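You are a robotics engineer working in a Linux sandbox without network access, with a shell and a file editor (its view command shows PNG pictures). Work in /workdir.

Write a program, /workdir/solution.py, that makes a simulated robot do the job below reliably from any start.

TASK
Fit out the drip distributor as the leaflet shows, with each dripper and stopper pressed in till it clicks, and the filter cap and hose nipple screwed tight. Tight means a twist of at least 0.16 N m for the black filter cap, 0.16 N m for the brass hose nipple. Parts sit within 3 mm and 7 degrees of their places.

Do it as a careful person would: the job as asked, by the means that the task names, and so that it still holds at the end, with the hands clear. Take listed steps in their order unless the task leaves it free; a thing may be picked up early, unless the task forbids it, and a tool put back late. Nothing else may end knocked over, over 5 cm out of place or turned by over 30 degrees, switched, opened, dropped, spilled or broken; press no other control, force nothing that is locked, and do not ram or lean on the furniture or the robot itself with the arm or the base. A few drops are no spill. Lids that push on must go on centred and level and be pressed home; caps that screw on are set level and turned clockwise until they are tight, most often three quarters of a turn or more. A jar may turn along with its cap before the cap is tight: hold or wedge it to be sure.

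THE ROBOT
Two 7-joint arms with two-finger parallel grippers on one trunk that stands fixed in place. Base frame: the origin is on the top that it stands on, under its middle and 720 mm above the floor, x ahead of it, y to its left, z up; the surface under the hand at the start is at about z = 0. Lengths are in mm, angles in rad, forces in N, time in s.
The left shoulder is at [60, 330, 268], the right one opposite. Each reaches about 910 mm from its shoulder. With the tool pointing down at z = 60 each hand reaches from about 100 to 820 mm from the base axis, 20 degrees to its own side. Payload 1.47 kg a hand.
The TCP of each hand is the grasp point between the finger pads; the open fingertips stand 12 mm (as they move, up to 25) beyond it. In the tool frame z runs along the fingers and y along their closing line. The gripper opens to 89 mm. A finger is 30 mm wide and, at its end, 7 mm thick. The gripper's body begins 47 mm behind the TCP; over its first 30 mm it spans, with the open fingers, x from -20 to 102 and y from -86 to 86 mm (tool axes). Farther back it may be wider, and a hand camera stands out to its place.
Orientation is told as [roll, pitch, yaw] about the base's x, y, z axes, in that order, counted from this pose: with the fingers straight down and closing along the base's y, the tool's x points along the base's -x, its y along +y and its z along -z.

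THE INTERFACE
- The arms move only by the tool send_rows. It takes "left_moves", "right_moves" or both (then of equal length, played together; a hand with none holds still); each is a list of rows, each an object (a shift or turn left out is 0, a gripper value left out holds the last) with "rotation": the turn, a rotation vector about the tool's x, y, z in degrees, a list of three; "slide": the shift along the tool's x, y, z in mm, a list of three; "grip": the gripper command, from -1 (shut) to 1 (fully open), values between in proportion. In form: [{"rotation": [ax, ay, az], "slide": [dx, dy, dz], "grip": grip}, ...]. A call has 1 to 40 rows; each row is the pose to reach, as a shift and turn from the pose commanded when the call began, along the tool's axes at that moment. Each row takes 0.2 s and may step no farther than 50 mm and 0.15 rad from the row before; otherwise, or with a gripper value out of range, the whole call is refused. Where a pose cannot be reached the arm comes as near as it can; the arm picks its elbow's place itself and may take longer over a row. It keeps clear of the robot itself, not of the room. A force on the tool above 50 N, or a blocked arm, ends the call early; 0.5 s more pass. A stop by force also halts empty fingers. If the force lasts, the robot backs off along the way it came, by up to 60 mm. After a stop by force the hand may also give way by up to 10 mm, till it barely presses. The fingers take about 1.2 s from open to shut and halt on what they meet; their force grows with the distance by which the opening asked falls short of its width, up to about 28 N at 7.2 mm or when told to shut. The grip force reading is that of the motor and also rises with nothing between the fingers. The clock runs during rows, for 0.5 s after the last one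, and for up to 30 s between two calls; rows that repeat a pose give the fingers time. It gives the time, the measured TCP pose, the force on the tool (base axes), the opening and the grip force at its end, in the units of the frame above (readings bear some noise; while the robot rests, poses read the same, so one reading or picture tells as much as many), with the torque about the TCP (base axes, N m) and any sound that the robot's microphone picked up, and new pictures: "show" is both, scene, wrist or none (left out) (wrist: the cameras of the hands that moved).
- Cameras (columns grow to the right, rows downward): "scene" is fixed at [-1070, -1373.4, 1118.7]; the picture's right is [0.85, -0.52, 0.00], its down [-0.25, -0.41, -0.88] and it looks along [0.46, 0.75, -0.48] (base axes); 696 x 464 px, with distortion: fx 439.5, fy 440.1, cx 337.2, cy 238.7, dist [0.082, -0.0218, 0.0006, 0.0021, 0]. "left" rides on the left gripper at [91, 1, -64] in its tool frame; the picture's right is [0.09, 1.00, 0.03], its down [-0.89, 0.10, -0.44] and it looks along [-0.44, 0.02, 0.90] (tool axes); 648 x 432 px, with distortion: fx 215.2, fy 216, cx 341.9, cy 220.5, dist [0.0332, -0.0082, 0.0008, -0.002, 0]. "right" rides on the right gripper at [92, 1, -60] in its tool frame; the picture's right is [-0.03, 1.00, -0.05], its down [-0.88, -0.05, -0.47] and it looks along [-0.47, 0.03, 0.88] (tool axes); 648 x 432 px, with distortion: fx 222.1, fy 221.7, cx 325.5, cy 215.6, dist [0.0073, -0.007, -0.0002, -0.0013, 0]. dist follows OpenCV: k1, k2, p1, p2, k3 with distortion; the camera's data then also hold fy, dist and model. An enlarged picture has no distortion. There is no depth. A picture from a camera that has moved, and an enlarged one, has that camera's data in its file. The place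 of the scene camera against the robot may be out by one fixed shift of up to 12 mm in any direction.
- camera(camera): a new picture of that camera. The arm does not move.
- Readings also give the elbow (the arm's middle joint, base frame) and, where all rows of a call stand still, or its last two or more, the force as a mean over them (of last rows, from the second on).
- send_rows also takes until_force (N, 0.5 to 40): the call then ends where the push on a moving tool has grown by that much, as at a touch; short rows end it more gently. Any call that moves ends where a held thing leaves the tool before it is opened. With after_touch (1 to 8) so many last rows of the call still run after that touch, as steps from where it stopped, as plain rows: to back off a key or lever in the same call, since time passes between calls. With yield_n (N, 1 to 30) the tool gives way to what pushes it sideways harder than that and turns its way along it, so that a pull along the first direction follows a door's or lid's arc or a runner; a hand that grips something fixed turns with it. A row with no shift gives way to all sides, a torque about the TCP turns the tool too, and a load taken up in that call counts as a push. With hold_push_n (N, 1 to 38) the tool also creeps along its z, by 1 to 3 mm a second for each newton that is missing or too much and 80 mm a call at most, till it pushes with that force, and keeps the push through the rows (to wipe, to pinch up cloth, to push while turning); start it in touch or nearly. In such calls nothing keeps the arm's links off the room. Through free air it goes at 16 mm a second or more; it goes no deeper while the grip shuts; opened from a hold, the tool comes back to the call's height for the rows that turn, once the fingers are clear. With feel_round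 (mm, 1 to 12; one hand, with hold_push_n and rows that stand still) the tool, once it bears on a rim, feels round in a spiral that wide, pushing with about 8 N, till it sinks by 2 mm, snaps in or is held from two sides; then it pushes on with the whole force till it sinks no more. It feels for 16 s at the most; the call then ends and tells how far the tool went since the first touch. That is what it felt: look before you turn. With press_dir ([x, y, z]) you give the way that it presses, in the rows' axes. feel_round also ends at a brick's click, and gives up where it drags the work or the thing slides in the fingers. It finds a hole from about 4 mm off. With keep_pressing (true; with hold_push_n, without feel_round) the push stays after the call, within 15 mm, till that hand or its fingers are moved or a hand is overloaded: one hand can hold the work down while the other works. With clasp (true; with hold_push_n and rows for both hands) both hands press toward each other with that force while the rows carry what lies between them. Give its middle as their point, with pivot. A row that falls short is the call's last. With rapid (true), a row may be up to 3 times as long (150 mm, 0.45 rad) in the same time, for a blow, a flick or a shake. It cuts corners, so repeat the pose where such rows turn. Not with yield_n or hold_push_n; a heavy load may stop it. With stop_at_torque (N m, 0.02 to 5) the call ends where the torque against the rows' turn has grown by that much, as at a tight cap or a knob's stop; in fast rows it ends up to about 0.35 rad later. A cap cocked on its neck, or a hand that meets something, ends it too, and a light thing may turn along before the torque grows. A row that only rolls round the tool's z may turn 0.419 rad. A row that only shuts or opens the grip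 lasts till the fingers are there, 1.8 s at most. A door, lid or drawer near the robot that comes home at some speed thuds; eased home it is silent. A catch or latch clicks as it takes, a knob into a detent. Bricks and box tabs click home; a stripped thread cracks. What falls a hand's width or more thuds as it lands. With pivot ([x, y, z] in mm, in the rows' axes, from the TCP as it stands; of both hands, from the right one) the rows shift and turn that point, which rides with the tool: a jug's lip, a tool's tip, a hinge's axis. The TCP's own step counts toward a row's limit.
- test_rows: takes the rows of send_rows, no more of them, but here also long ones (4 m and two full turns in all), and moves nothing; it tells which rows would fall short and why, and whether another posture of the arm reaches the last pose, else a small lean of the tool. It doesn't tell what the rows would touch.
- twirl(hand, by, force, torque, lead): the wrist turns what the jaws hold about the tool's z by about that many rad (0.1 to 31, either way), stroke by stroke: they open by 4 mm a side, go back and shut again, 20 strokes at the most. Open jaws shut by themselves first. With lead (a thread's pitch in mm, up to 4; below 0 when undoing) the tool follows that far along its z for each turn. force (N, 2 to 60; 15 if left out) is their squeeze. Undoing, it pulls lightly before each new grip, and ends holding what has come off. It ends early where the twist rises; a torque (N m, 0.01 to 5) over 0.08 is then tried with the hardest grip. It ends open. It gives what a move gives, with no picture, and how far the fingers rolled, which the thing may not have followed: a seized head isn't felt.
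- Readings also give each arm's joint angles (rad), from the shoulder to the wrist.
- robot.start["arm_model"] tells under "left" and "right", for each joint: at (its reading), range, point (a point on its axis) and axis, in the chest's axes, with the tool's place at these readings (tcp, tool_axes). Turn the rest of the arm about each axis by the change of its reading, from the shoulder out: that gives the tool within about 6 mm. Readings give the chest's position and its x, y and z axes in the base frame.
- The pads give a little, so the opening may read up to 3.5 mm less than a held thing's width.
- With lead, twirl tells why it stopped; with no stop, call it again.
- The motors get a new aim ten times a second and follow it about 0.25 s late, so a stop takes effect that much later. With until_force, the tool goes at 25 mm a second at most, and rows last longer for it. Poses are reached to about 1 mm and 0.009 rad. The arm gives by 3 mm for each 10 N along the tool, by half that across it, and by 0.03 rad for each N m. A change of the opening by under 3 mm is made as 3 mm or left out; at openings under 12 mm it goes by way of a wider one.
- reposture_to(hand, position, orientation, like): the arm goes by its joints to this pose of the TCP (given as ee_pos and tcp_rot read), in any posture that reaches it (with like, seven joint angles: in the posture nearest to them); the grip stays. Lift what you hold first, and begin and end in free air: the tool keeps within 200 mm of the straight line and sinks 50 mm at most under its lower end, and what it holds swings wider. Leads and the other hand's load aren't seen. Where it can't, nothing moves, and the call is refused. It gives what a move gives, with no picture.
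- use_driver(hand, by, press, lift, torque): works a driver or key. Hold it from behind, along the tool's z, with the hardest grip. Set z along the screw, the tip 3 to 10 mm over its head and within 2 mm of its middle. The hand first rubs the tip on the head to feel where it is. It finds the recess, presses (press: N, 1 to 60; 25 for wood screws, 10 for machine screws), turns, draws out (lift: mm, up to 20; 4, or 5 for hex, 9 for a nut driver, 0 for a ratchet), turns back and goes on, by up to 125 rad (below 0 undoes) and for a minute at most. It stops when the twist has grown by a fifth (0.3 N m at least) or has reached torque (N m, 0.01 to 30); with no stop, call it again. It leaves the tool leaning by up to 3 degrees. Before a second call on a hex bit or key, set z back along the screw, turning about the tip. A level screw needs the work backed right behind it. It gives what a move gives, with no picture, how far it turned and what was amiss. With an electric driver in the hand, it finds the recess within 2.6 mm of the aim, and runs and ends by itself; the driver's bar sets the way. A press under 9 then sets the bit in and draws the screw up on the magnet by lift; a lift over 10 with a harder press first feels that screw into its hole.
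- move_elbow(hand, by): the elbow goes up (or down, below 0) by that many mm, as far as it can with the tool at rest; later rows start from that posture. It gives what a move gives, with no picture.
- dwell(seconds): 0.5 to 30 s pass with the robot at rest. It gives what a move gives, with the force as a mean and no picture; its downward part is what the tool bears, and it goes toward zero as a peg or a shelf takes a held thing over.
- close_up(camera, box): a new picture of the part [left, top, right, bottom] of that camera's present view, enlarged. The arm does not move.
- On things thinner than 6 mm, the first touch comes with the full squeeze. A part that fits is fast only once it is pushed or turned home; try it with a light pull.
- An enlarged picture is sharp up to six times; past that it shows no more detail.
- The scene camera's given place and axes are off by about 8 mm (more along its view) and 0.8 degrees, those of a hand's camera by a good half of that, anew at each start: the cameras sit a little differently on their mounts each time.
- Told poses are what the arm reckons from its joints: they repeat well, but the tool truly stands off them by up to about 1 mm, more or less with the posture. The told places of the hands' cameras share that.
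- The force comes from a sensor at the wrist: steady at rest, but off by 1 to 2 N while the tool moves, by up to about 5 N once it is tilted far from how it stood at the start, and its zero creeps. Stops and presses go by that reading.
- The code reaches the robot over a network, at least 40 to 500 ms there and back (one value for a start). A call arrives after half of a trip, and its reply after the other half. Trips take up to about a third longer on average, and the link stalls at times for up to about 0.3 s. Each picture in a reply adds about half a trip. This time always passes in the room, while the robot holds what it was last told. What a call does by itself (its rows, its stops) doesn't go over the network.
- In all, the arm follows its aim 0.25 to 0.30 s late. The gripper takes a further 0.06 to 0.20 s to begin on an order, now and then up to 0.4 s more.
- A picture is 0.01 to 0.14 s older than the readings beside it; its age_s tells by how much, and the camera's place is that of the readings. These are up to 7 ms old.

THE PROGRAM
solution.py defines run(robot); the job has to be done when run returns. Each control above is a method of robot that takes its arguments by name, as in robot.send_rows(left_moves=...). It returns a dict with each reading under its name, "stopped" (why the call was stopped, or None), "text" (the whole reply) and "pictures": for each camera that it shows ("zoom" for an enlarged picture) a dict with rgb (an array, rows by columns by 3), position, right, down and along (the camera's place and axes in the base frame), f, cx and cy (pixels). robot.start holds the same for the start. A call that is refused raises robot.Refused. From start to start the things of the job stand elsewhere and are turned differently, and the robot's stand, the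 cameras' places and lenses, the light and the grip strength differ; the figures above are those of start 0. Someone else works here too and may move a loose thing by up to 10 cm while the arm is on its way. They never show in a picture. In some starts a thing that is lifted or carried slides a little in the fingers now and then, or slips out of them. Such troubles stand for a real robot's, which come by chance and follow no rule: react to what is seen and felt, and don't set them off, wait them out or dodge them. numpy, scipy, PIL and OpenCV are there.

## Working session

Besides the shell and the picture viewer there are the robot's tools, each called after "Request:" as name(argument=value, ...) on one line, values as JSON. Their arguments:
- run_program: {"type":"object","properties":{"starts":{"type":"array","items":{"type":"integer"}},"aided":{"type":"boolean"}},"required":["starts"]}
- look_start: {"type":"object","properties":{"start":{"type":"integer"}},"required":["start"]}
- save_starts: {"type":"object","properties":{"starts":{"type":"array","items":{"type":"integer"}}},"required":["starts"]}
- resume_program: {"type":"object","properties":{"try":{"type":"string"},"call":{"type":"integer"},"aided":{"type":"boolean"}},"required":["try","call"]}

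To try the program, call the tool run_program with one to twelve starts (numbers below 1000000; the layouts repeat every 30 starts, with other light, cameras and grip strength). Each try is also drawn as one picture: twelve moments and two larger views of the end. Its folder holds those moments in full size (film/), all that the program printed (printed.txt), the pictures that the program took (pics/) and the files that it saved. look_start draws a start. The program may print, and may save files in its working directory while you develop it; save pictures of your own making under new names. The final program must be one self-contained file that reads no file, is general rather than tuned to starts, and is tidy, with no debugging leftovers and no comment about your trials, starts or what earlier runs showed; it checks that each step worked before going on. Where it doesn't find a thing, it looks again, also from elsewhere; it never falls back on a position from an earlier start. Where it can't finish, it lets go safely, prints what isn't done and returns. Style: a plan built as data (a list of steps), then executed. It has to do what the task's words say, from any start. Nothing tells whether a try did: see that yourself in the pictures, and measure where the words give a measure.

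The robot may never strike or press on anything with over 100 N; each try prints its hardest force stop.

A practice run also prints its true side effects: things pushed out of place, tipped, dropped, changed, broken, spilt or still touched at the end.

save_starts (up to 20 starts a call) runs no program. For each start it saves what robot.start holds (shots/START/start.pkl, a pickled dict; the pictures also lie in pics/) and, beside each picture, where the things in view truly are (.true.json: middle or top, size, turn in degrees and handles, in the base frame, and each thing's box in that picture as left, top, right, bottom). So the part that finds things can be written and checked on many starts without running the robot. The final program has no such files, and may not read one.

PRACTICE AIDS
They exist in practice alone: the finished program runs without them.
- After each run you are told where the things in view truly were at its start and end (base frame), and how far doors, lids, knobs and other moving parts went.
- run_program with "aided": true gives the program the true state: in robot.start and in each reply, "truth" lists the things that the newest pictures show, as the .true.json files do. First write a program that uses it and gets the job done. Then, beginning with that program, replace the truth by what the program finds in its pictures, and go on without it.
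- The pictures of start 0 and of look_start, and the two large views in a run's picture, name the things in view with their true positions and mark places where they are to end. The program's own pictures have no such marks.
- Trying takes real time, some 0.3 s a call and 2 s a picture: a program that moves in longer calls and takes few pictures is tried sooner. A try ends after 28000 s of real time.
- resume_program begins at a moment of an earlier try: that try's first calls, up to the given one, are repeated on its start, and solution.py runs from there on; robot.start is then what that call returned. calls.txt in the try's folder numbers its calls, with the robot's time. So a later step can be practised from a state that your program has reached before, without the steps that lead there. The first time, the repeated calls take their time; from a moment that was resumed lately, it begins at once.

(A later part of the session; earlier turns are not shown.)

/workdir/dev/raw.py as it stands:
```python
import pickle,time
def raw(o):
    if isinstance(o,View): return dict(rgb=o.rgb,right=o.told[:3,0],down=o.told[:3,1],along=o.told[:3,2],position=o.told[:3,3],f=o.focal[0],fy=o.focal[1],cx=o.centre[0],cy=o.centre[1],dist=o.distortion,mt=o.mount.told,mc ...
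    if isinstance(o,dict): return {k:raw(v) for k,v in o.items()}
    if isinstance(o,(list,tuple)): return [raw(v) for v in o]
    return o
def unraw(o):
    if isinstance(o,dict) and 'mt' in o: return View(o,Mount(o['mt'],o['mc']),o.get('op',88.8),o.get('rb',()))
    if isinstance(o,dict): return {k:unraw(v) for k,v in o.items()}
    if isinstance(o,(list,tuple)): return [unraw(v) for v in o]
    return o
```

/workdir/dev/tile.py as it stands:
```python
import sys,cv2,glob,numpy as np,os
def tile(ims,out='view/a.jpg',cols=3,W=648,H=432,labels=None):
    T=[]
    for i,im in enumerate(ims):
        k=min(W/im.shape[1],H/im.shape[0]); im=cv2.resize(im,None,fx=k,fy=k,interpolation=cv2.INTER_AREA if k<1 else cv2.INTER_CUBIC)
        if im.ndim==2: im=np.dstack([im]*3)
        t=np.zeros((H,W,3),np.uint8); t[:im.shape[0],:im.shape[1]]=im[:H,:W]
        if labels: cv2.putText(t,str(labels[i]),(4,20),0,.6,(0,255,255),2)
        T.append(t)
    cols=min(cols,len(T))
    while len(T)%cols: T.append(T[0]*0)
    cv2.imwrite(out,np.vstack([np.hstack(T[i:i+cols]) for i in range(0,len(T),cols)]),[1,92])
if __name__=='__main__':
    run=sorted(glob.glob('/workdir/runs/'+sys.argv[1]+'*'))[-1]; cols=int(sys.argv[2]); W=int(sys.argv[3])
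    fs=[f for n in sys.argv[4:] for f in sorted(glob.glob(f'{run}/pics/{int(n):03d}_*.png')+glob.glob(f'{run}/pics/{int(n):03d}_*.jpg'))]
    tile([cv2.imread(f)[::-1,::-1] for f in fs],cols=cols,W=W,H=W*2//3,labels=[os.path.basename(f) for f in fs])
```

```bash
cd /workdir; cat src/50_arm.py src/70_grasp.py src/35_room.py
```

```text
# ---------------------------------------------------------------- moving an arm

class Arm:
    """One arm with its hand and camera; `readings` are shared with the other arm."""

    def __init__(self, robot, side, readings, room):
        self.robot, self.side, self.readings, self.room = robot, side, readings, room
        self.chain = Chain(robot.start, side)
        self.mount = Mount()
        self.lens = View(robot.start["pictures"][side], self.mount)
        self.mount.told = np.linalg.inv(self.tool) @ self.lens.told
        self.other = None
        self.rest = self.posture
        self.base = self.chain.points[0] * [1, 1, 0]
        self.outward = np.sign(self.base[1])
        self.load = np.zeros((0, 4))
        self.heard = ""
        self.random = np.random.default_rng(1)

    def read(self, name):
        return np.array(self.readings[f"{self.side}_{name}"], float)

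    @property
    def tool(self):
        rotation = Rotation.from_euler("xyz", self.read("tcp_rot")).as_matrix()
        return pose(rotation @ attitude(180), self.read("ee_pos"))

    @property
    def posture(self):
        return self.read("joint angles")

    @property
    def opening(self):
        return float(self.read("width"))

    @property
    def camera(self):
        """The camera's pose in tool axes."""
        return self.mount.told @ self.mount.correction

    def call(self, control, **arguments):
        try:
            reply = getattr(self.robot, control)(**arguments)
        except self.robot.Refused as refusal:
            raise Trouble(f"{control} was refused: {refusal}") from refusal
        self.readings.update(reply)
        self.heard += str(reply.get("heard", ""))
        return reply

    # pictures

    def _view(self, picture):
        upper, fore, _ = self.balls(self.posture)
        return View(picture, self.mount, self.opening,
                    np.vstack([self.neighbours(), self.chain.column, upper[0], fore[0], self.room.fitted]))

    def settled(self):
        self.call("dwell", seconds=0.5)
        return self

    def look(self):
        return self._view(self.call("camera", camera=self.side)["pictures"][self.side])

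    def close_up(self, point, span):
        """An enlarged picture that shows about `span` mm from top to bottom round a point."""
        self.lens.told = self.tool @ self.mount.told
        share = np.clip(span * self.lens.pixels_per_mm(point) / self.lens.size[1], 1 / 6, 0.9)
        half = self.lens.size * share / 2
        middle = np.clip(self.lens.project(point), half, self.lens.size - half)
        box = [int(round(v)) for v in (*(middle - half), *(middle + half))]
        return self._view(self.call("close_up", camera=self.side, box=box)["pictures"]["zoom"])

    # straight moves

    def send(self, rows, **options):
        return self.call("send_rows", **{f"{self.side}_moves": rows}, **options)

    def rows_to(self, target, step):
        way = np.linalg.inv(self.tool) @ target
        slide, spin = way[:3, 3], Rotation.from_matrix(way[:3, :3]).as_rotvec(degrees=True)
        count = int(np.clip(np.ceil(max(norm(slide) / step, norm(spin) / 7)), 1, 40))
        return [{"slide": (slide * t).tolist(), "rotation": (spin * t).tolist()}
                for t in np.arange(1, count + 1) / count]

    def move(self, target, step=25.0, within=2.0):
        """A straight move through free air."""
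        for _ in range(3):
            stopped = self.send(self.rows_to(target, step))["stopped"]
            off = norm(self.tool[:3, 3] - target[:3, 3])
            if stopped or off < within:
                break
        if stopped or off > 5:
            raise Trouble(f"the {self.side} hand fell short: {stopped or 'out of reach'}")

    def rise(self, by, step=10.0):
        self.move(shifted(self.tool, UP * by), step)

    def feel(self, target, force, step=4.0):
        """A straight move that ends at a touch; tells whether there was one."""
        return bool(self.send(self.rows_to(target, step), until_force=force)["stopped"])

    def push_down(self, force, rows, **options):
        """Bear down with a force, allowing for the arm's giving more across the tool than along it."""
        down = -self.tool[2, :3]
        way = down if "feel_round" in options else unit(down * [2.5, 2.5, 1])
        return self.send([{}] * rows, hold_push_n=force * float(way @ down), press_dir=way.tolist(), **options)

    def grip(self, opening):
        return self.send([{"grip": float(np.clip(2 * opening / FULL_OPENING - 1, -1, 1))}])

    # moves by the joints

    def balls(self, postures, opening=None):
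        hand = hand_balls(self.opening if opening is None else opening, self.camera[:3, 3])
        return self.chain.balls(postures, np.vstack([hand, self.load]))

    def neighbours(self, parked=False):
        """Balls round the mast and the other arm, as it stands or once it is parked."""
        other = self.other.balls(self.other.rest if parked else self.other.posture)
        return np.vstack([MAST, self.other.chain.column] + [balls[0] for balls in other])

    def clearance(self, postures, opening=None, with_hand=True, parked=False):
        """The least gap to the robot itself and to the room, for each posture."""
        upper, fore, hand = self.balls(postures, opening)
        outer = np.concatenate([fore[:, 5:], hand], axis=1)
        return np.min([ball_gap(np.concatenate([upper, fore, hand], 1), self.neighbours(parked)) - 5,
                       ball_gap(outer, self.chain.column), ball_gap(outer, upper[:, :5]) + 10,
                       self.room.ball_gap(np.concatenate([upper, fore] + [hand] * with_hand, 1))],
                      axis=0)

    def postures_for(self, tools, margin=10.0, **options):
        """Clear postures for a list of tool poses, with the index of the pose of each."""
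        if not len(tools):
            return np.zeros((0, 7)), np.zeros(0, int)
        postures, index = self.chain.solve(np.array(tools))
        clear = self.clearance(postures, **options) > margin if len(index) else []
        return postures[clear], index[clear]

    def _passable(self, start, end, margin):
        count = int(np.abs(end - start) @ [25, 25, 15, 20, 10, 10, 4]) + 3
        postures = np.linspace(start, end, count)
        return all(self.clearance(part).min() >= margin for part in (postures[1::5], postures))

    def _raised(self, posture):
        tool = self.chain.forward(posture)[0][0]
        tools = np.array([shifted(tool, UP * rise) for rise in (0, 50, 120, 240)])
        postures, good = self.chain.follow(tools, np.tile(posture, (len(tools), 1)))
        return [posture] + list(postures[1:][good[1:]])

    def _explore(self, start, goal, margin):
        """A way found by growing two random trees toward each other."""
        trees = [[[start]], [[goal]]]
        low = np.maximum(np.minimum(start, goal) - 0.9, self.chain.low + 0.1)
        high = np.minimum(np.maximum(start, goal) + 0.9, self.chain.high - 0.1)
        for attempt in range(500):
            tree, other = trees[attempt % 2], trees[1 - attempt % 2]
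            aim = self.random.uniform(low, high)
            branch = min(tree, key=lambda way: norm(way[-1] - aim))
            tip = branch[-1] + (aim - branch[-1]) * min(1.0, 0.7 / norm(aim - branch[-1]))
            if self._passable(branch[-1], tip, margin):
                tree.append(branch + [tip])
                rest = min(other, key=lambda way: norm(way[-1] - tip))
                if self._passable(tip, rest[-1], margin):
                    way = tree[-1] + rest[::-1]
                    return way[::-1] if attempt % 2 else way
        raise Trouble(f"no free way for the {self.side} arm")

    def way_to(self, goal):
        """Postures to pass, in straight lines of the joints, from here to the goal."""
        start = self.posture
        margin = min(14.0, self.clearance(np.array([start, goal])).min() - 2)
        pairs = itertools.product(enumerate(self._raised(start)), enumerate(self._raised(goal)))
        for (_, first), (_, last) in sorted(pairs, key=lambda pair: pair[0][0] + pair[1][0]):
            way = [start, first, last, goal]
            if all(self._passable(way[i], way[i + 1], margin) for i in (1, 0, 2)):
                break
        else:
            way = self._explore(start, goal, margin)
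        short = [0]
        while short[-1] < len(way) - 1:
            here = short[-1]
            short.append(next(i for i in range(len(way) - 1, here, -1)
                              if i == here + 1 or self._passable(way[here], way[i], margin)))
        return [way[i] for i in short]

    def _hop(self, start, end):
        """One move by the joints; in halves where the tool would swing wide or it is refused."""
        tools = self.chain.forward(np.linspace(start, end, 15))[0]
        track = tools[:, :3, 3]
        swing = norm(track - np.linspace(track[0], track[-1], 15)).max()
        if swing < 130 and track[:, 2].min() > min(track[0, 2], track[-1, 2]) - 25:
            angles = Rotation.from_matrix(tools[-1, :3, :3] @ attitude(180)).as_euler("xyz")
            try:
                reply = self.call("reposture_to", hand=self.side, position=track[-1].tolist(),
                                  orientation=angles.tolist(), like=end.tolist())
            except Trouble:
                if np.abs(end - start).max() < 0.3:
                    return self.move(tools[-1], 15)
            else:
                if reply["stopped"]:
                    raise Trouble(f"the {self.side} arm was stopped: {reply['stopped']}")
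                return None
        self._hop(start, (start + end) / 2)
        return self._hop((start + end) / 2, end)

    def travel(self, goal):
        if np.abs(goal - self.posture).max() > 0.02:
            way = self.way_to(goal)
            for start, end in zip(way, way[1:]):
                self._hop(start, end)

    def travel_to_any(self, tools, extra_cost=None):
        """Go to the handiest of several tool poses; gives its index."""
        postures, index = self.postures_for(tools)
        if not len(index):
            raise Trouble(f"the {self.side} arm has no clear posture there")
        cost = self.chain.strain(postures) + 0.5 * np.abs(postures - self.posture).max(axis=1)
        best = np.argmin(cost if extra_cost is None else cost + np.asarray(extra_cost)[index])
        self.travel(postures[best])
        return index[best]

    def looking(self, eye, heading, slant=0.0):
        """The tool pose that puts the camera at `eye`, looking down but for a slant."""
        along = self.camera[:3, 2]
        rotation = attitude(heading, np.degrees(np.arctan2(-along[0], along[2])) - slant)
        return pose(rotation, eye - rotation @ self.camera[:3, 3])

    def viewpoint(self, point, eye, earlier=()):
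        """The cost and the posture for an open view of a point, from as near to `eye` as may be."""
        best = np.inf, None
        for aside, rise in ((0, 0), (0, 80), (60, 0), (60, 120), (130, 40), (130, 180), (220, 120)):
            detour = aside / 50 + rise / 100
            eyes = [eye + UP * rise + aside * direction(h) for h in range(0, 360, 45 if aside else 360)]
            eyes = [e for e in eyes if all(norm(unit(e - point) - unit(o - point)) > 0.25 for o in earlier)]
            if detour + 0.8 > best[0] or not eyes:
                continue
            tools = np.array([self.looking(e, heading, slant) for e in eyes
                              for heading in range(0, 360, 30) for slant in (0, 20)])
            seen_at = unit((np.linalg.inv(tools @ self.camera) @ [*point, 1])[:, :3])
            tools = tools[(seen_at[:, 2] > 0.78) & (seen_at[:, 1] < 0.36)]
            postures, index = self.postures_for(tools, 14, opening=FULL_OPENING, parked=True)
            if len(index):
                upper, fore, hand = self.balls(postures, FULL_OPENING)
                ray = np.linspace((tools[index] @ self.camera)[:, :, 3], [*point, 22], 12, axis=1)
                fixed = np.vstack([self.neighbours(parked=True), self.chain.column])
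                gap = np.minimum(ball_gap(ray[:, 2:], np.concatenate([upper, fore, hand[:, :10]], 1)),
                                 ball_gap(ray[:, :-1], fixed))
                cost = (detour + self.chain.strain(postures) + np.maximum(0, -gap) / 3
                        + 0.7 * np.abs(postures - self.posture).max(axis=1))
                if cost.min() < best[0]:
                    best = cost.min(), postures[cost.argmin()]
        return best


# ---------------------------------------------------------------- choosing grasps

HOVER = 55.0
ROLLS = np.array([pose(turn(UP * angle)) for angle in np.radians(range(0, 360, 15))])
TAKING = ((16, 0.0), (10, 0.5), (6, 1.5))  # how far the jaws open beyond the part, and at what cost
LEAVING = ((9, 0.0), (5, 1.0))


@dataclass
class Grasps:
    """Poses of the tool in a part's axes, each with a cost, that all close to one width."""
    width: float
    tools: np.ndarray
    costs: np.ndarray


@dataclass
class Stance:
    """How a hand holds a part at some place, with the arm's posture while it hovers over it."""
    cost: float
    arm: Arm = None
    tool: np.ndarray = None
    width: float = 0.0
    opening: float = 0.0
    posture: np.ndarray = None
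    direct: bool = True


def side_grasps(kind, scale, leans):
    """Grasps across the part's waist; `leans` are those of the tool once the part is upright."""
    low, high, radius = np.array(kind.waist) * scale
    line, tip, found = np.arange(low, high, 0.5)[:, None] * UP, fingertip(2 * radius), []
    for lean, across, deep in itertools.product(leans, range(-15, 16, 3), (0.5, 2, 3.5, 5, 7, 10, 14)):
        rotation = attitude(0, lean)
        tool = pose(rotation, UP * (high - 6) - rotation @ [across, 0, tip - deep])
        x, _, z = to_local(tool, line).T
        touch = 0.5 * np.sum((np.abs(x) < 14) & (z < tip - 2))
        if touch >= 3.5:
            found.append((tool, 20 / touch + abs(lean) / 100 + abs(across) / 30))
    return Grasps(2 * radius, *map(np.array, zip(*found)))


def skew_grasps(kind, scale, skew):
    """Grasps that close at a slant to the part's axis, for one whose sides are out of reach."""
    vertices, closing, found = np.vstack(kind.pieces) * scale, direction(90, skew), []
    ends = vertices[np.argsort(vertices @ closing)[[0, -1]]] * [0, 1, 1]
    width = (ends[1] - ends[0]) @ closing
    slippery = 3 * np.arccos(min(1.0, width / norm(ends[1] - ends[0])))
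    for side, lean, across, deep in itertools.product((0, 180), range(10, 360, 20), (-8, -4, 0, 4, 8), (2, 4.5)):
        rotation = turn([np.radians(skew), 0, 0]) @ attitude(side, lean)
        x, y, z = (ends @ rotation).T
        if np.ptp(x) / 2 + abs(across) < 13:
            origin = [x.mean() - across, y.mean(), z.max() + deep - fingertip(width)]
            found.append((pose(rotation, rotation @ origin), 3 + slippery + 3 / deep + abs(across) / 15))
    return Grasps(width, *map(np.array, zip(*found)))


def box_points(boxes, spacing, faces):
    """Points that lie on so many faces of a box, for boxes and their mirror images in y."""
    points = []
    for low, high in boxes:
        grid = np.array(list(itertools.product(*(
            np.linspace(a, b, int((b - a) / spacing) + 2) for a, b in zip(low, high)))))
        points.append(grid[((grid == low) | (grid == high)).sum(axis=1) >= faces])
    return np.vstack(points + [half * [1, -1, 1] for half in points])


def crowding(arm, body, tools, width, plays):
    """For each tool pose at a part: how tight it is for the hand, and the best opening."""
    room, camera = arm.room, arm.camera[:3, 3]
    others = ~room.around(body, 13)
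    costs, openings = np.full(len(tools), np.inf), np.zeros(len(tools))
    corners = box_points(hand_boxes(width + plays[-1][0], camera), 999, 3)
    left = np.flatnonzero(tools[:, 2, 2] < -0.25)
    left = left[room.headroom(room.solid, tools[left], corners) > 0.8]
    bulk = box_points(hand_boxes(width + plays[0][0], camera)[3:], 15, 1)
    spare = room.headroom(room.margined * others, tools[left], bulk)
    left, spare = left[spare > 5], spare[spare > 5]
    for play, price in plays:
        boxes = hand_boxes(width + play, camera)[:3]
        boxes[:, 0, 1], boxes[0, 1, 2] = width / 2, fingertip(width)
        solid, loose = (room.headroom(heights, tools[left], box_points(boxes, 3, 2))
                        for heights in (room.solid, room.loose * others))
        cost = (price + np.where(solid > 0.8, np.maximum(0, 2 - solid), np.inf)
                + np.where(loose < 0, 1.5 - loose / 10, 0) + np.maximum(0, 20 - spare) / 15)
        better = cost < costs[left]
        costs[left[better]], openings[left[better]] = cost[better], width + play
    for tool in room.missed:
        alike = np.abs(tools[:, :3, 1] @ tool[:3, 1]) * (tools[:, :3, 2] @ tool[:3, 2]) > 0.95
        costs += 2 * alike * (norm(tools[:, :3, 3] - tool[:3, 3]) < 20)
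    return costs + 2 * np.abs(tools[:, 2, 1]), openings


def stances(arm, body, grasps, plays):
    """The best stance at a part for each grasp that has one, by the grasp's index."""
    frame = frame_along(body.axis, body.frame[:3, 3])
    tools = (frame @ ROLLS @ grasps.tools[:, None]).reshape(-1, 4, 4)
    costs, openings = crowding(arm, body, tools, grasps.width, plays)
    free = np.argsort(costs)[:np.isfinite(costs).sum()]
    _, samples, groups = np.unique(np.round(tools[free, :3, :2] * 50).astype(int).reshape(-1, 6),
                                   axis=0, return_index=True, return_inverse=True)
    options = {"opening": grasps.width + 10, "with_hand": False, "parked": True}
    postures, index = arm.postures_for(tools[free[samples]], 5, **options)
    if not len(index):
        return {}
    hovers, good = arm.chain.follow(pose(position=UP * HOVER) @ tools[free[samples[index]]], postures)
    gap = np.minimum(arm.clearance(postures, **options), arm.clearance(hovers, **options))
    effort = (np.maximum(arm.chain.strain(postures), arm.chain.strain(hovers))
              + np.maximum(0, 25 - gap) / 12 + 0.15 * np.abs(hovers - arm.posture).max(axis=1))
    best = {}
    for i in np.flatnonzero(good & (gap > 5)):
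        for j in free[groups.ravel() == index[i]]:
            grasp, cost = j // len(ROLLS), costs[j] + effort[i]
            if grasp not in best or cost < best[grasp].cost:
                best[grasp] = Stance(cost, arm, tools[j], grasps.width, openings[j], hovers[i])
    return best


def offers_for(arms, goal, grasps):
    """For each arm, those grasps with which it can put a part at a goal, with that cost added."""
    for arm in arms:
        leaving = stances(arm, goal, grasps, LEAVING)
        if leaving:
            costs = grasps.costs[list(leaving)] + [stance.cost for stance in leaving.values()]
            yield arm, Grasps(grasps.width, grasps.tools[list(leaving)], costs)


def best_stance(offers, body, plays=TAKING):
    """The cheapest stance at a part, from pairs of an arm and its grasps."""
    return min((replace(stance, cost=stance.cost + grasps.costs[i]) for arm, grasps in offers
                for i, stance in stances(arm, body, grasps, plays).items()),
               key=lambda stance: stance.cost, default=Stance(np.inf))


def footprint(points, step):
    """The cells of a map with this step that the convex hull of some points covers."""
    mask = np.zeros(((MAP_HIGH - MAP_LOW) / step).astype(int), np.uint8)
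    fill_hull(mask, ((points[:, :2] - MAP_LOW) / step)[:, ::-1])
    return mask > 0


def map_at(image, points):
    """The values of a map, of any step, under some points."""
    size = np.array(image.shape[:2])
    cells = np.clip((points[..., :2] - MAP_LOW) * size / (MAP_HIGH - MAP_LOW) + 0.5, 0, size - 1)
    return image[cells[..., 0].astype(int), cells[..., 1].astype(int)]


def distance_to(mask, step):
    return np.minimum(cv2.distanceTransform((~mask).astype(np.uint8), cv2.DIST_L2, 5), 999) * step


class Room:
    """Heights over the table: exact for the known solids, generous for all loose things."""
    LEVELS = np.array([*range(0, 120, 6), *range(120, 320, 14)], np.float32)

    def __init__(self):
        self.table, self.solids = 0.0, []
        self.fitted = np.zeros((0, 4))  # balls round the parts that are in place
        self.missed = []                # tool poses at which a grasp has failed
        self.grid = level_grid(MAP_LOW, MAP_HIGH, MAP_STEP)
        self.stands = np.zeros(self.grid.shape[:2], bool)
        self.carved = self.loose = self.solid = self.margined = self.distances = None

    def set_heights(self, carved):
        """Take over a carved map, less what the known solids account for."""
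        solid = np.zeros((MAP_HIGH - MAP_LOW).astype(int), np.float32)
        for points in self.solids:
            cells = footprint(points, 1)
            solid[cells] = np.maximum(solid[cells], points[:, 2].max() - self.table)
        apart = distance_to(solid[::2, ::2] > 0, MAP_STEP)
        self.carved, self.solid = carved, morphed(solid, cv2.MORPH_DILATE, 3)
        self.loose = with_leaflets(np.minimum(carved, (20 + 2 * apart) * (apart > 5)))
        everything = np.maximum(self.loose, self.solid[::2, ::2])
        self.margined = morphed(everything, cv2.MORPH_DILATE, 7)
        coarse = morphed(everything, cv2.MORPH_DILATE, 3)[::2, ::2]
        self.distances = np.dstack([distance_to(coarse > level, 2 * MAP_STEP)
                                    for level in [-1, *self.LEVELS[:-1]]])

    def near(self, point, radius):
        return norm(self.grid[..., :2] - point[:2]) < radius

    def add_solid(self, body):
        self.solids += [body.point(piece) for piece in body.pieces]
        self.set_heights(self.carved)

    def mark(self, body, present):
        """Note that a loose part now lies at a place, or no longer does."""
        height = body.vertices[:, 2].max() - self.table + 3 if present else 0
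        self.set_heights(np.where(self.around(body, 3 if present else 13), np.float32(height), self.carved))

    def headroom(self, heights, tools, points):
        """For each tool pose, how far the lowest of some points in tool axes is over a map."""
        found = [np.zeros(0)]
        for first in range(0, len(tools), 100):
            some = tools[first:first + 100]
            placed = points @ some[:, :3, :3].transpose(0, 2, 1) + some[:, None, :3, 3]
            found.append((placed[..., 2] - map_at(heights, placed)).min(axis=1))
        return np.concatenate(found) - self.table

    def around(self, body, margin):
        return distance_to(footprint(body.vertices, MAP_STEP), MAP_STEP) < margin

    def ball_gap(self, balls):
        above = np.maximum(0, balls[..., 2:3] - self.table - self.LEVELS)
        gaps = np.hypot(map_at(self.distances, balls), above).min(axis=-1) - balls[..., 3]
        return gaps.min(axis=-1)
```

```bash
cd /workdir; grep -n "STEP blue" runs/020_start39/log.txt; awk '/STEP blue/{f=1} f' runs/020_start39/log.txt | cut -c1-200 | head -70; cat dev/log.py
```

```text
157:1051 STEP blue dripper at the front port 1
1051 STEP blue dripper at the front port 1
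1065 identify blue dripper [  94.  -484.     8.6] [  87.8 -483.5    4.6] h142 e0 m1.00 #65
1065  choose right 8.03 rough phi-120 skew0 play16
1073   hover [-2.2  0.5  0. ] [0.  0.  0.3] m0.95 s1.05 #66
1080   took 0.06
1080   hand [-0.7  0.5 -1. ] [-0.  -0.3 -0.1] m0.88 s0.94 #67
1080 TROUBLE there is no place to lay the blue dripper down
1084 TROUBLE there is no place to lay the blue dripper down
1087 TROUBLE there is no place to lay the blue dripper down
1090 TROUBLE there is no place to lay the blue dripper down
1092 TROUBLE there is no place to lay the blue dripper down
1094 TROUBLE there is no place to lay the blue dripper down
1096 TROUBLE there is no place to lay the blue dripper down
1099 TROUBLE there is no place to lay the blue dripper down
1101 TROUBLE there is no place to lay the blue dripper down
1103 TROUBLE there is no place to lay the blue dripper down
1105 TROUBLE there is no place to lay the blue dripper down
1107 TROUBLE there is no place to lay the blue dripper down
1109 TROUBLE there is no place to lay the blue dripper down
1111 TROUBLE there is no place to lay the blue dripper down
1116 END 259 MB 117.29
import traceback,functools
LOGF=open('log.txt','w',buffering=1); PICS=[]; CLK=[0]
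def log(*a): print(f'{CLK[0]:.0f}',*[np.round(x,2) if isinstance(x,(float,np.floating)) else x for x in a],file=LOGF)
def wrap(owner,name,after):
    f=owner[name] if isinstance(owner,dict) else getattr(owner,name)
    def g(*a,**k):
        r=f(*a,**k); after(r,*a,**k); return r
    owner.__setitem__(name,g) if isinstance(owner,dict) else setattr(owner,name,g)
def _ti(s,m): Exception.__init__(s,m); log('TROUBLE',m[:150])
Trouble.__init__=_ti
def _c(r,a,c,**k):
    CLK[0]=r.get('clock',CLK[0])
    if r.get('heard'): log('  HEARD',r['heard'],c)
    if c=='twirl': log('  twirl',a.tool[:3,3],round(heading_of(a.tool[:3,0])),[l[:200] for l in r['text'].split('\n') if not l.startswith(('left_','right_','chest','clock'))])
    if r.get('stopped') and not any(w in r['stopped'] for w in('as was asked','sank')): log('  STOP',c,r['stopped'][:130],a.read('contact_force'))
wrap(Arm,'call',_c)
NP=[0]
def pic(v,tag,*bodies):
    im=(255*(v.rgb[:,:,::-1]/255.)**.7).astype('uint8').copy()
    for b,c in zip(bodies,((0,255,0),(0,0,255))):
        if b is not None:
            for p in b.outline(v).pixels[::2]: cv2.circle(im,tuple(np.round(p).astype(int).tolist()),1,c,-1)
    NP[0]+=1; cv2.imwrite(f'd{NP[0]:03d}_{CLK[0]:.0f}_{tag}.jpg',im)
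def desc(b): return 'None' if b is None else f'{b.middle} h{heading_of(b.axis):.0f} e{elevation_of(b.axis):.0f} m{b.match:.2f}'
def keep(tag,*a): pickle.dump(raw([(x.frame,x.scale) if isinstance(x,Body) else x for x in a]),open(f'k{NP[0]:03d}_{tag}.pkl','wb'))
def _id(r,k,Z,near,sc,tb): pic(Z[0],'id',r); log('identify',k.name,near,desc(r),f'#{NP[0]}'); (r is None or r.match<.75) and keep('id',k.name,Z,near,sc,tb)
wrap(globals(),'identify',_id)
def _si(r,k,v,g,fr,reach,G=(),level=False):
    axes=np.eye(3) if level else v.tool[:3,:3]; tag='hover' if level else 'hand' if len(G)>1 else 'check'; pic(v,tag,r,g); keep(tag,k.name,v,g,axes)
    log(' ',tag,None if r is None else f'{(r.middle-g.middle)@axes} {np.degrees(np.cross(g.axis,r.axis))@axes} m{r.match:.2f} s{stands_out(k,r,v):.2f}',f'#{NP[0]}')
wrap(globals(),'sighted',_si)
def _ch(s,h,k,p,*a): x=p.axis@s.tool[:3,:3]; log(' choose',s.arm.side,s.cost,'direct' if s.direct else 'rough',f'phi{np.degrees(np.arctan2(x[0],-x[2])):.0f} skew{np.degrees(np.arcsin(x[1])):.0f} play{s.opening-s.width:.0f}')
wrap(Handler,'choose',_ch)
wrap(Handler,'take',lambda r,h,k,p,s:log('  took',s.arm.opening-s.width))
wrap(Handler,'lay_down',lambda r,h,o:log('  laid'))
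LAST=[None]; wrap(Arm,'close_up',lambda r,*a:LAST.__setitem__(0,r))
def _se(r,h,s,g): b=replace(h.bench.distributor,pieces=(s.rim(s.bore),)); pic(LAST[0],'seat',b.moved_to(b.middle+r.middle-g.middle),b); log('  seat',r.middle-g.middle,f'#{NP[0]}')
wrap(Handler,'seat_as_seen',_se)
wrap(Arm,'feel',lambda r,a,t,f,*x:r and log('  touch',f,a.tool[:3,3]-t[:3,3]))
wrap(Arm,'push_down',lambda r,a,f,n,**k:log('  push',f,k,a.tool[:3,3],a.read('contact_force'),r.get(f'the {a.side} tool went since the first touch')))
_sv=Bench.survey
def survey(B):
    if not cached(B,B.arms[0].robot):
        _sv(B); R=B.room
        pickle.dump(dict(f=B.arms[0].robot.start['pictures']['left']['f'],z=R.table,solids=R.solids,carved=R.carved.astype(np.uint16),d=(B.distributor.frame,B.distributor.scale),views=raw(B.views),rest=[a.rest for a in B.arms],mc=[a.mount.correction for a in B.arms],start={k:v for k,v in B.arms[0].robot.start.items() if k!='truth'}),open('cache.pkl','wb'))
    log('surveyed',B.distributor.frame[:3,3],B.distributor.scale,B.room.table)
Bench.survey=survey
_co=Fitter.carry_out
def co(F,s): log('STEP',s); return _co(F,s)
Fitter.carry_out=co
wrap(Fitter,'height_by_touch',lambda r,*a:log('  height',r[1]))
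wrap(Handler,'let_go',lambda r,h,o:None)
_run=run
def run(robot):
    _run(robot); import resource; log('END',resource.getrusage(0).ru_maxrss//1024,'MB',time.process_time())
wrap(Fitter,'over',lambda r,*a:log('  over',r[0].side,round(heading_of(r[1][:3,0])),round(elevation_of(r[1][:3,0]))))
```

```bash
cd /workdir; cat src/00_head.py src/10_kin.py; cat dev/off.py dev/cache.py
```

```text
"""Fit out the drip distributor as its leaflet shows.

Lengths are in mm, forces in N.  Poses are 4x4 matrices in the base frame.  The plan
(PLAN, at the end of the file) is a list of steps that the Fitter carries out in order.
"""
import itertools
import re
from contextlib import suppress
from dataclasses import dataclass, field, replace

import cv2
import numpy as np
from scipy import ndimage
from scipy.linalg import block_diag
from scipy.optimize import least_squares
from scipy.spatial import cKDTree
from scipy.spatial.transform import Rotation


class Trouble(Exception):
    """An action did not work; the step it belongs to may be tried again."""


class Failure(Exception):
    """A step cannot be done."""


# ---------------------------------------------------------------- geometry

UP = np.array([0.0, 0.0, 1.0])


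def norm(v):
    return np.linalg.norm(v, axis=-1)


def unit(v):
    return v / np.maximum(norm(v), 1e-9)[..., None]


def pose(rotation=np.eye(3), position=(0.0, 0.0, 0.0)):
    result = np.eye(4)
    result[:3, :3], result[:3, 3] = rotation, position
    return result


def shifted(frame, by):
    return pose(frame[:3, :3], frame[:3, 3] + by)


def to_base(frame, points):
    return points @ frame[:3, :3].T + frame[:3, 3]


def to_local(frame, points):
    return (points - frame[:3, 3]) @ frame[:3, :3]


def turn(vector):
    return Rotation.from_rotvec(vector).as_matrix()


def direction(heading, elevation=0.0):
    """Unit vector for a compass heading and an elevation, both in degrees."""
    h, e = np.radians([heading, elevation])
    return np.array([np.cos(h) * np.cos(e), np.sin(h) * np.cos(e), np.sin(e)])


def heading_of(vector):
    return float(np.degrees(np.arctan2(vector[1], vector[0])))


def elevation_of(vector):
    return float(np.degrees(np.arctan2(vector[2], norm(vector[:2]))))


def attitude(heading, lean=0.0):
    """Tool axes with the camera's side toward `heading`; a positive lean raises the camera."""
    return turn(UP * np.radians(heading)) @ turn([0, -np.radians(lean), 0]) @ np.diag([1.0, -1, -1])


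def frame_along(axis, position):
    """A frame with z along `axis` and a level x."""
    x = direction(heading_of(axis) + 90)
    return pose(np.column_stack([x, np.cross(axis, x), axis]), position)


# ---------------------------------------------------------------- the robot's shape

FULL_OPENING = 88.8
FINGER_HALF_WIDTH = 15.0
MAST = np.array([[0, 0, 25, 52], [40, 0, 85, 38], [-50, 0, 85, 42], [-130, 0, 850, 85]]
                + [[15 - 0.27 * h, 0, 100 + h, 26] for h in range(0, 700, 40)], float)


def fingertip(opening):
    """How far the fingertips stand beyond the TCP; they swing on links of 55 mm."""
    return np.sqrt(55.0 ** 2 - (opening / 2 - 8.9) ** 2) - 30.0


def hand_boxes(opening, camera):
    """The hand as boxes (low corner, high corner) in tool axes, for the half with y >= 0."""
    y, tip, (cx, _, cz) = opening / 2, fingertip(opening), camera
    return np.array([
        [[-15, y, tip - 42], [15, y + 6.5, tip]],
        [[-9, y, tip - 45], [9, y + 13, tip - 8]],
        [[-15, y, -47], [15, y + 15, tip - 40]],
        [[-8, y, -50], [8, y + 30, tip - 48]],
        [[-8, y, -70], [8, y + 48, tip - 60]],
        [[-24, 0, -80], [33, 52, -46]],
        [[-38, 0, -180], [38, 54, -80]],
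        [[-58, 0, -120], [-30, 19, -78]],
        [[30, 0, -128], [cx, 12, cz - 25]],
        [[cx - 22, 0, cz - 40], [cx + 10, 25, cz - 2]],
        [[cx, 0, cz - 40], [cx + 20, 25, cz - 14]],
        [[-42, 0, -290], [42, 42, -180]]])


def hand_balls(opening, camera):
    """The hand as balls (x, y, z, radius) in tool axes."""
    y, tip, (cx, cy, cz) = opening / 2, fingertip(opening), camera
    half = [[0, y + 4, tip - 14, 19], [0, y + 6, tip - 38, 18], [0, y + 30, tip - 66, 18],
            [4, 22, -78, 38], [0, 18, -122, 42]]
    rest = [[-40, 0, -99, 29], [cx, cy, cz - 20, 30], [55, 0, -112, 15],
            [0, 0, -165, 44], [0, 0, -205, 44], [0, 0, -248, 46]]
    return np.array(half + [[x, -y, z, r] for x, y, z, r in half] + rest, float)


def ball_gap(a, b):
    """Least gap between two sets of balls, for each posture in a batch."""
    p, q = a[..., :3], np.swapaxes(b[..., :3], -1, -2)
    apart = np.sqrt(np.abs((p * p).sum(-1, keepdims=True) + (q * q).sum(-2, keepdims=True) - 2 * p @ q))
    return (apart - a[..., :, None, 3] - b[..., None, :, 3]).min(axis=(-1, -2))


class Chain:
    """Kinematics of one arm, for batches of postures."""

    def __init__(self, start, side):
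        model = start["arm_model"][side]
        chest = pose(np.array(start["chest axes"]).T, start["chest position"])
        self.zero = np.array(model["at"])
        self.low, self.high = np.array(model["range"]).T
        self.points = to_base(chest, np.array(model["point"]))
        self.axes = unit(np.array(model["axis"]) @ chest[:3, :3].T)
        self.tool = chest @ pose(np.array(model["tool_axes"]).T, model["tcp"])
        self.cross = np.cross(np.eye(3), self.axes[:, None])
        self.column = np.array([[*self.points[0, :2], z, 54] for z in range(20, 270, 40)])
        self.seeds = np.random.default_rng(0).uniform(
            [-2.4, -1.3, -0.2, 0.6, -3.0, -1.5, 0], [2.4, 1.5, 0.2, 3.1, 3.0, 2.9, 0], (60000, 7))
        self.seed_tree = cKDTree(np.vstack([self._key(self.forward(seeds)[0])
                                            for seeds in np.split(self.seeds, 20)]))

    @staticmethod
    def _key(tools):
        return np.hstack([tools[:, :3, 3] / 200 - 1.2 * tools[:, :3, 2], tools[:, :3, 2]])

    def forward(self, postures):
        """Tool poses, joint points and joint axes."""
        angles = (np.atleast_2d(postures) - self.zero)[..., None, None]
        rotation, shift, points, axes = np.eye(3)[None], np.zeros((len(angles), 3)), [], []
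        for i, cross in enumerate(self.cross):
            points.append(rotation @ self.points[i] + shift)
            rotation = rotation @ (np.eye(3) + np.sin(angles[:, i]) * cross
                                   + (1 - np.cos(angles[:, i])) * (cross @ cross))
            shift = points[-1] - rotation @ self.points[i]
            axes.append(rotation @ self.axes[i])
        motion = np.tile(np.eye(4), (len(angles), 1, 1))
        motion[:, :3, :3], motion[:, :3, 3] = rotation, shift
        return motion @ self.tool, np.stack(points, 1), np.stack(axes, 1)

    def follow(self, tools, postures, rounds=10, settle=0):
        """Postures near the given ones that reach the tool poses, and which of them do."""
        postures = np.array(postures, float)
        for step in range(rounds):
            now, points, axes = self.forward(postures)
            twist = np.cross(now[:, :3, :3], tools[:, :3, :3], axis=1).sum(axis=2) / 2
            error = np.hstack([(tools[:, :3, 3] - now[:, :3, 3]) / 300, twist])
            lever = now[:, None, :3, 3] - points
            jac_t = np.concatenate([np.cross(axes, lever) / 300, axes], axis=2)
            jac = jac_t.transpose(0, 2, 1)
            pull = np.zeros_like(postures)
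            if step < settle:
                pull = np.clip(postures, self.low + 0.4, self.high - 0.4) - postures
                pull[:, 2] = -0.2 * postures[:, 2]
            wanted = error[..., None] - jac @ pull[..., None]
            move = (jac_t @ np.linalg.solve(jac @ jac_t + 1e-3 * np.eye(6), wanted))[..., 0] + pull
            postures += move / np.maximum(1, np.abs(move).max(axis=1, keepdims=True) / 0.5)
        facing = (now[:, :3, :3] * tools[:, :3, :3]).sum(axis=(1, 2)) > 2.9
        return postures, (norm(error) < 2e-3) & facing & (self.slack(postures) > 0.1)

    def solve(self, tools, tries=5):
        """Distinct postures for a batch of tool poses, with the index of the pose of each."""
        nearest = self.seed_tree.query(self._key(tools), tries)[1].ravel()
        index = np.repeat(np.arange(len(tools)), tries)
        postures, tools = self.seeds[nearest], tools[index]
        now, _, axes = self.forward(postures)
        have, want = now[:, :3, 0], tools[:, :3, 0]
        postures[:, 6] = np.arctan2((np.cross(have, want) * axes[:, 6]).sum(1), (have * want).sum(1))
        postures, _ = self.follow(tools, postures, rounds=5)
        postures = (postures + np.pi) % (2 * np.pi) - np.pi
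        postures, good = self.follow(tools, postures, rounds=12, settle=8)
        postures, index = postures[good], index[good]
        first = np.unique(np.column_stack([index, np.round(postures[:, 4:] / 1.5)]), axis=0,
                          return_index=True)[1]
        return postures[first], index[first]

    def slack(self, postures):
        return np.minimum(postures - self.low, self.high - postures).min(axis=-1)

    def strain(self, postures):
        """How awkward postures are: near a joint's end, stretched, twisted or wrist in line."""
        return (6 * np.maximum(0, 0.45 - self.slack(postures)) + np.abs(postures[:, 2])
                + 6 * np.maximum(0, 1.0 - postures[:, 3])
                + 4 * np.maximum(0, 0.4 - np.abs(postures[:, 5])))

    def balls(self, postures, hand):
        """Balls round the upper arm, the forearm with the wrist, and the hand."""
        tools, points, axes = self.forward(postures)
        shoulder, top, elbow, wrist = (points[:, i] for i in (1, 2, 3, 5))
        root = wrist + axes[:, 4] * ((elbow - wrist) * axes[:, 4]).sum(1, keepdims=True)
        motor = shoulder + 85 * axes[:, 1]
        upper = [(shoulder + 40 * axes[:, 1], 50)]
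        upper += [(motor + t * (top - motor), 50) for t in np.linspace(0, 1, 6)]
        upper += [(elbow + side * axes[:, 3], 52) for side in (-50, 50)]
        fore = [(root + t * (wrist - root), 46) for t in np.linspace(0, 0.87, 8)]
        fore += [(wrist + side * axes[:, 5], 38) for side in (-38, 0, 38)]

        def stack(balls):
            return np.stack([np.column_stack([c, np.full(len(c), r)]) for c, r in balls], axis=1)

        held = [(tools[:, :3, :3] @ ball[:3] + tools[:, :3, 3], ball[3]) for ball in hand]
        return stack(upper), stack(fore), stack(held)


import sys,glob,pickle,time,os,types
sys.path.insert(0,'/workdir/dev')
_src=''.join(open(f).read() for f in sorted(glob.glob('/workdir/src/*.py')))
open(f'/tmp/sol_{os.getpid()}.py','w').write(_src)
S=types.ModuleType('sol'); sys.modules['sol']=S; exec(compile(_src,f'/tmp/sol_{os.getpid()}.py','exec'),S.__dict__)
globals().update({k:v for k,v in S.__dict__.items() if not k.startswith('__')})
from tile import tile
np.set_printoptions(precision=2,suppress=True,linewidth=170)
def surveys(): return sorted(glob.glob('/workdir/runs/*/survey.pkl'),key=sno)
def sno(f): return int(f.split('_start')[1].split('/')[0])
def load(f):
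    if isinstance(f,int): f=[g for g in surveys() if sno(g)==f][-1]
    D=pickle.load(open(f,'rb')); st=D['start']; D['mount']={}; D['no']=sno(f)
    for s in('left','right'):
        m=Mount(); v=View(st['pictures'][s],m)
        m.told=np.linalg.inv(pose(Rotation.from_euler('xyz',st[s+'_tcp_rot']).as_matrix()@attitude(180),st[s+'_ee_pos']))@v.told
        D['mount'][s]=m; D['wide'][s]=[View(p,m) for p in D['wide'][s]]; D['finger'][s]=[View(p,m) for p in D['finger'][s]]
    D['zoom']=[(t,View(p,D['mount'][s])) for s,t,p in D['zoom']]
    D['table']=np.median([t['centre'][2]-t['size'][2]/2 for t in D['truth'] if t.get('tilt')==0 and 'dripper' not in t['name'] and 'stopper' not in t['name']])
    return D
def draw(marks,verts=None,im=None,gam=1):
    im=(255*(marks.view.rgb[:,:,::-1]/255.)**gam).astype('uint8') if im is None else im
    for p in marks.pixels: cv2.circle(im,tuple(np.round(p).astype(int).tolist()),1,(0,0,255),-1)
    if verts is not None:
        for p in marks.pixels+marks.misfit(verts)[:,None]*marks.normals: cv2.circle(im,tuple(np.round(p).astype(int).tolist()),1,(0,255,0),-1)
    return im

def cal(f):
    D=load(f); c=f'/tmp/cal_{D["no"]}.pkl'
    if not os.path.exists(c):
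        for s in('left','right'): calibrate(D['wide'][s])
        pickle.dump(({s:D['mount'][s].correction for s in('left','right')},table_height(D['wide']['left']+D['wide']['right'])),open(c,'wb'))
    C,D['z']=pickle.load(open(c,'rb'))
    for s in C: D['mount'][s].correction=C[s]
    ch=[Chain(D['start'],s) for s in('left','right')]
    for s in C:
        for v,q in zip(D['wide'][s],D['post'][s]):
            b=[c.balls(np.array(p),hand_balls(88.8,[91,0,-62])) for c,p in zip(ch,q)]
            v.robot=np.vstack([MAST,ch[0].column,ch[1].column]+[x[0] for y in b for x in y[:2]]+[b[s=='left'][2][0]])
    D['views']=D['wide']['left']+D['wide']['right']
    return D
exec(open('/workdir/dev/raw.py').read())
def pk(pat,name): return unraw(pickle.load(open(sorted(glob.glob(f'/workdir/runs/{pat}/{name}.pkl'))[-1],'rb')))
def bgr(v,g=.7): return (255*(v.rgb[:,:,::-1]/255.)**g).astype('uint8')
def hmap(H): return cv2.applyColorMap((np.sqrt(np.clip(H,0,300)/300)*255).astype('uint8'),cv2.COLORMAP_TURBO)[::-1,::-1].copy()
def over(v,*bodies,im=None):
    im=bgr(v).copy() if im is None else im
    for b,c in zip(bodies,((0,255,0),(0,0,255),(255,0,255))):
        if b is not None:
            for p in b.outline(v).pixels: cv2.circle(im,tuple(np.round(p).astype(int).tolist()),1,c,-1)
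    return im
KINDS={'red dripper':RED,'green dripper':GREEN,'blue dripper':BLUE,'white stopper':WHITE,'brass hose nipple':NIPPLE,'mesh filter':FILTER,'black filter cap':CAP}
def alls(): return sorted({sno(f):f for f in sorted(glob.glob('/workdir/runs/*/all.pkl'))})
def room_of(n):
    D=pk(f'*t{n}','all'); R=Room(); R.table=D['z']; c=f'/tmp/carve{n}.npy'
    if not os.path.exists(c): np.save(c,carve_heights(D['views'],D['z']))
    R.carved=np.load(c)
    for y in(330,-330): R.solids+=[np.array([60,y,0])+p for p in (lathe((14, 65)), slab((-95, -50), (-42, 42), 55), slab((-86, 81), (-65.5, 65.5), 0))]
    for y in(330,-330): R.stands|=footprint(np.array([60,y,0])+np.vstack(STAND),MAP_STEP)
    R.add_solid(Body(HOUSING,*D['d'])); R.add_solid(Body(RACK,*D['r'])); return D,R
class FakeRobot:
    class Refused(Exception): pass
    def __init__(s,start): s.start=start
def bench_of(n,cls=None):
    D,R=room_of(n); B=(cls or Bench)(FakeRobot(D['start'])); B.room.__dict__.update(R.__dict__); B.views=D['views']; B.distributor=Body(BORES,*D['d'])
    for a,r,m in zip(B.arms,D['rest'],D['mc']): a.rest=r; a.mount.correction=m; a.readings[a.side+'_joint angles']=r
    return D,B
import glob,os,re
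np.set_printoptions(precision=1,suppress=True,linewidth=170)
def cached(B,robot):
    for f in sorted(glob.glob('/workdir/cache/*.pkl')):
        D=pickle.load(open(f,'rb'))
        if abs(D['f']-robot.start['pictures']['left']['f'])<1e-6: break
    else: return False
    B.room.table,B.room.solids=D['z'],D['solids']; B.room.set_heights(D['carved'].astype(np.float32)); B.distributor=Body(BORES,*D['d']); B.views=unraw(D['views'])
    for a,r,m in zip(B.arms,D['rest'],D['mc']): a.rest=r; a.mount.correction=m; a.move(shifted(a.tool,UP*max(0,400-a.tool[2,3])),40)
    for a in sorted(B.arms,key=lambda a:-a.outward*a.tool[1,3]): a.travel(a.rest)
    B.D=D; return True
```

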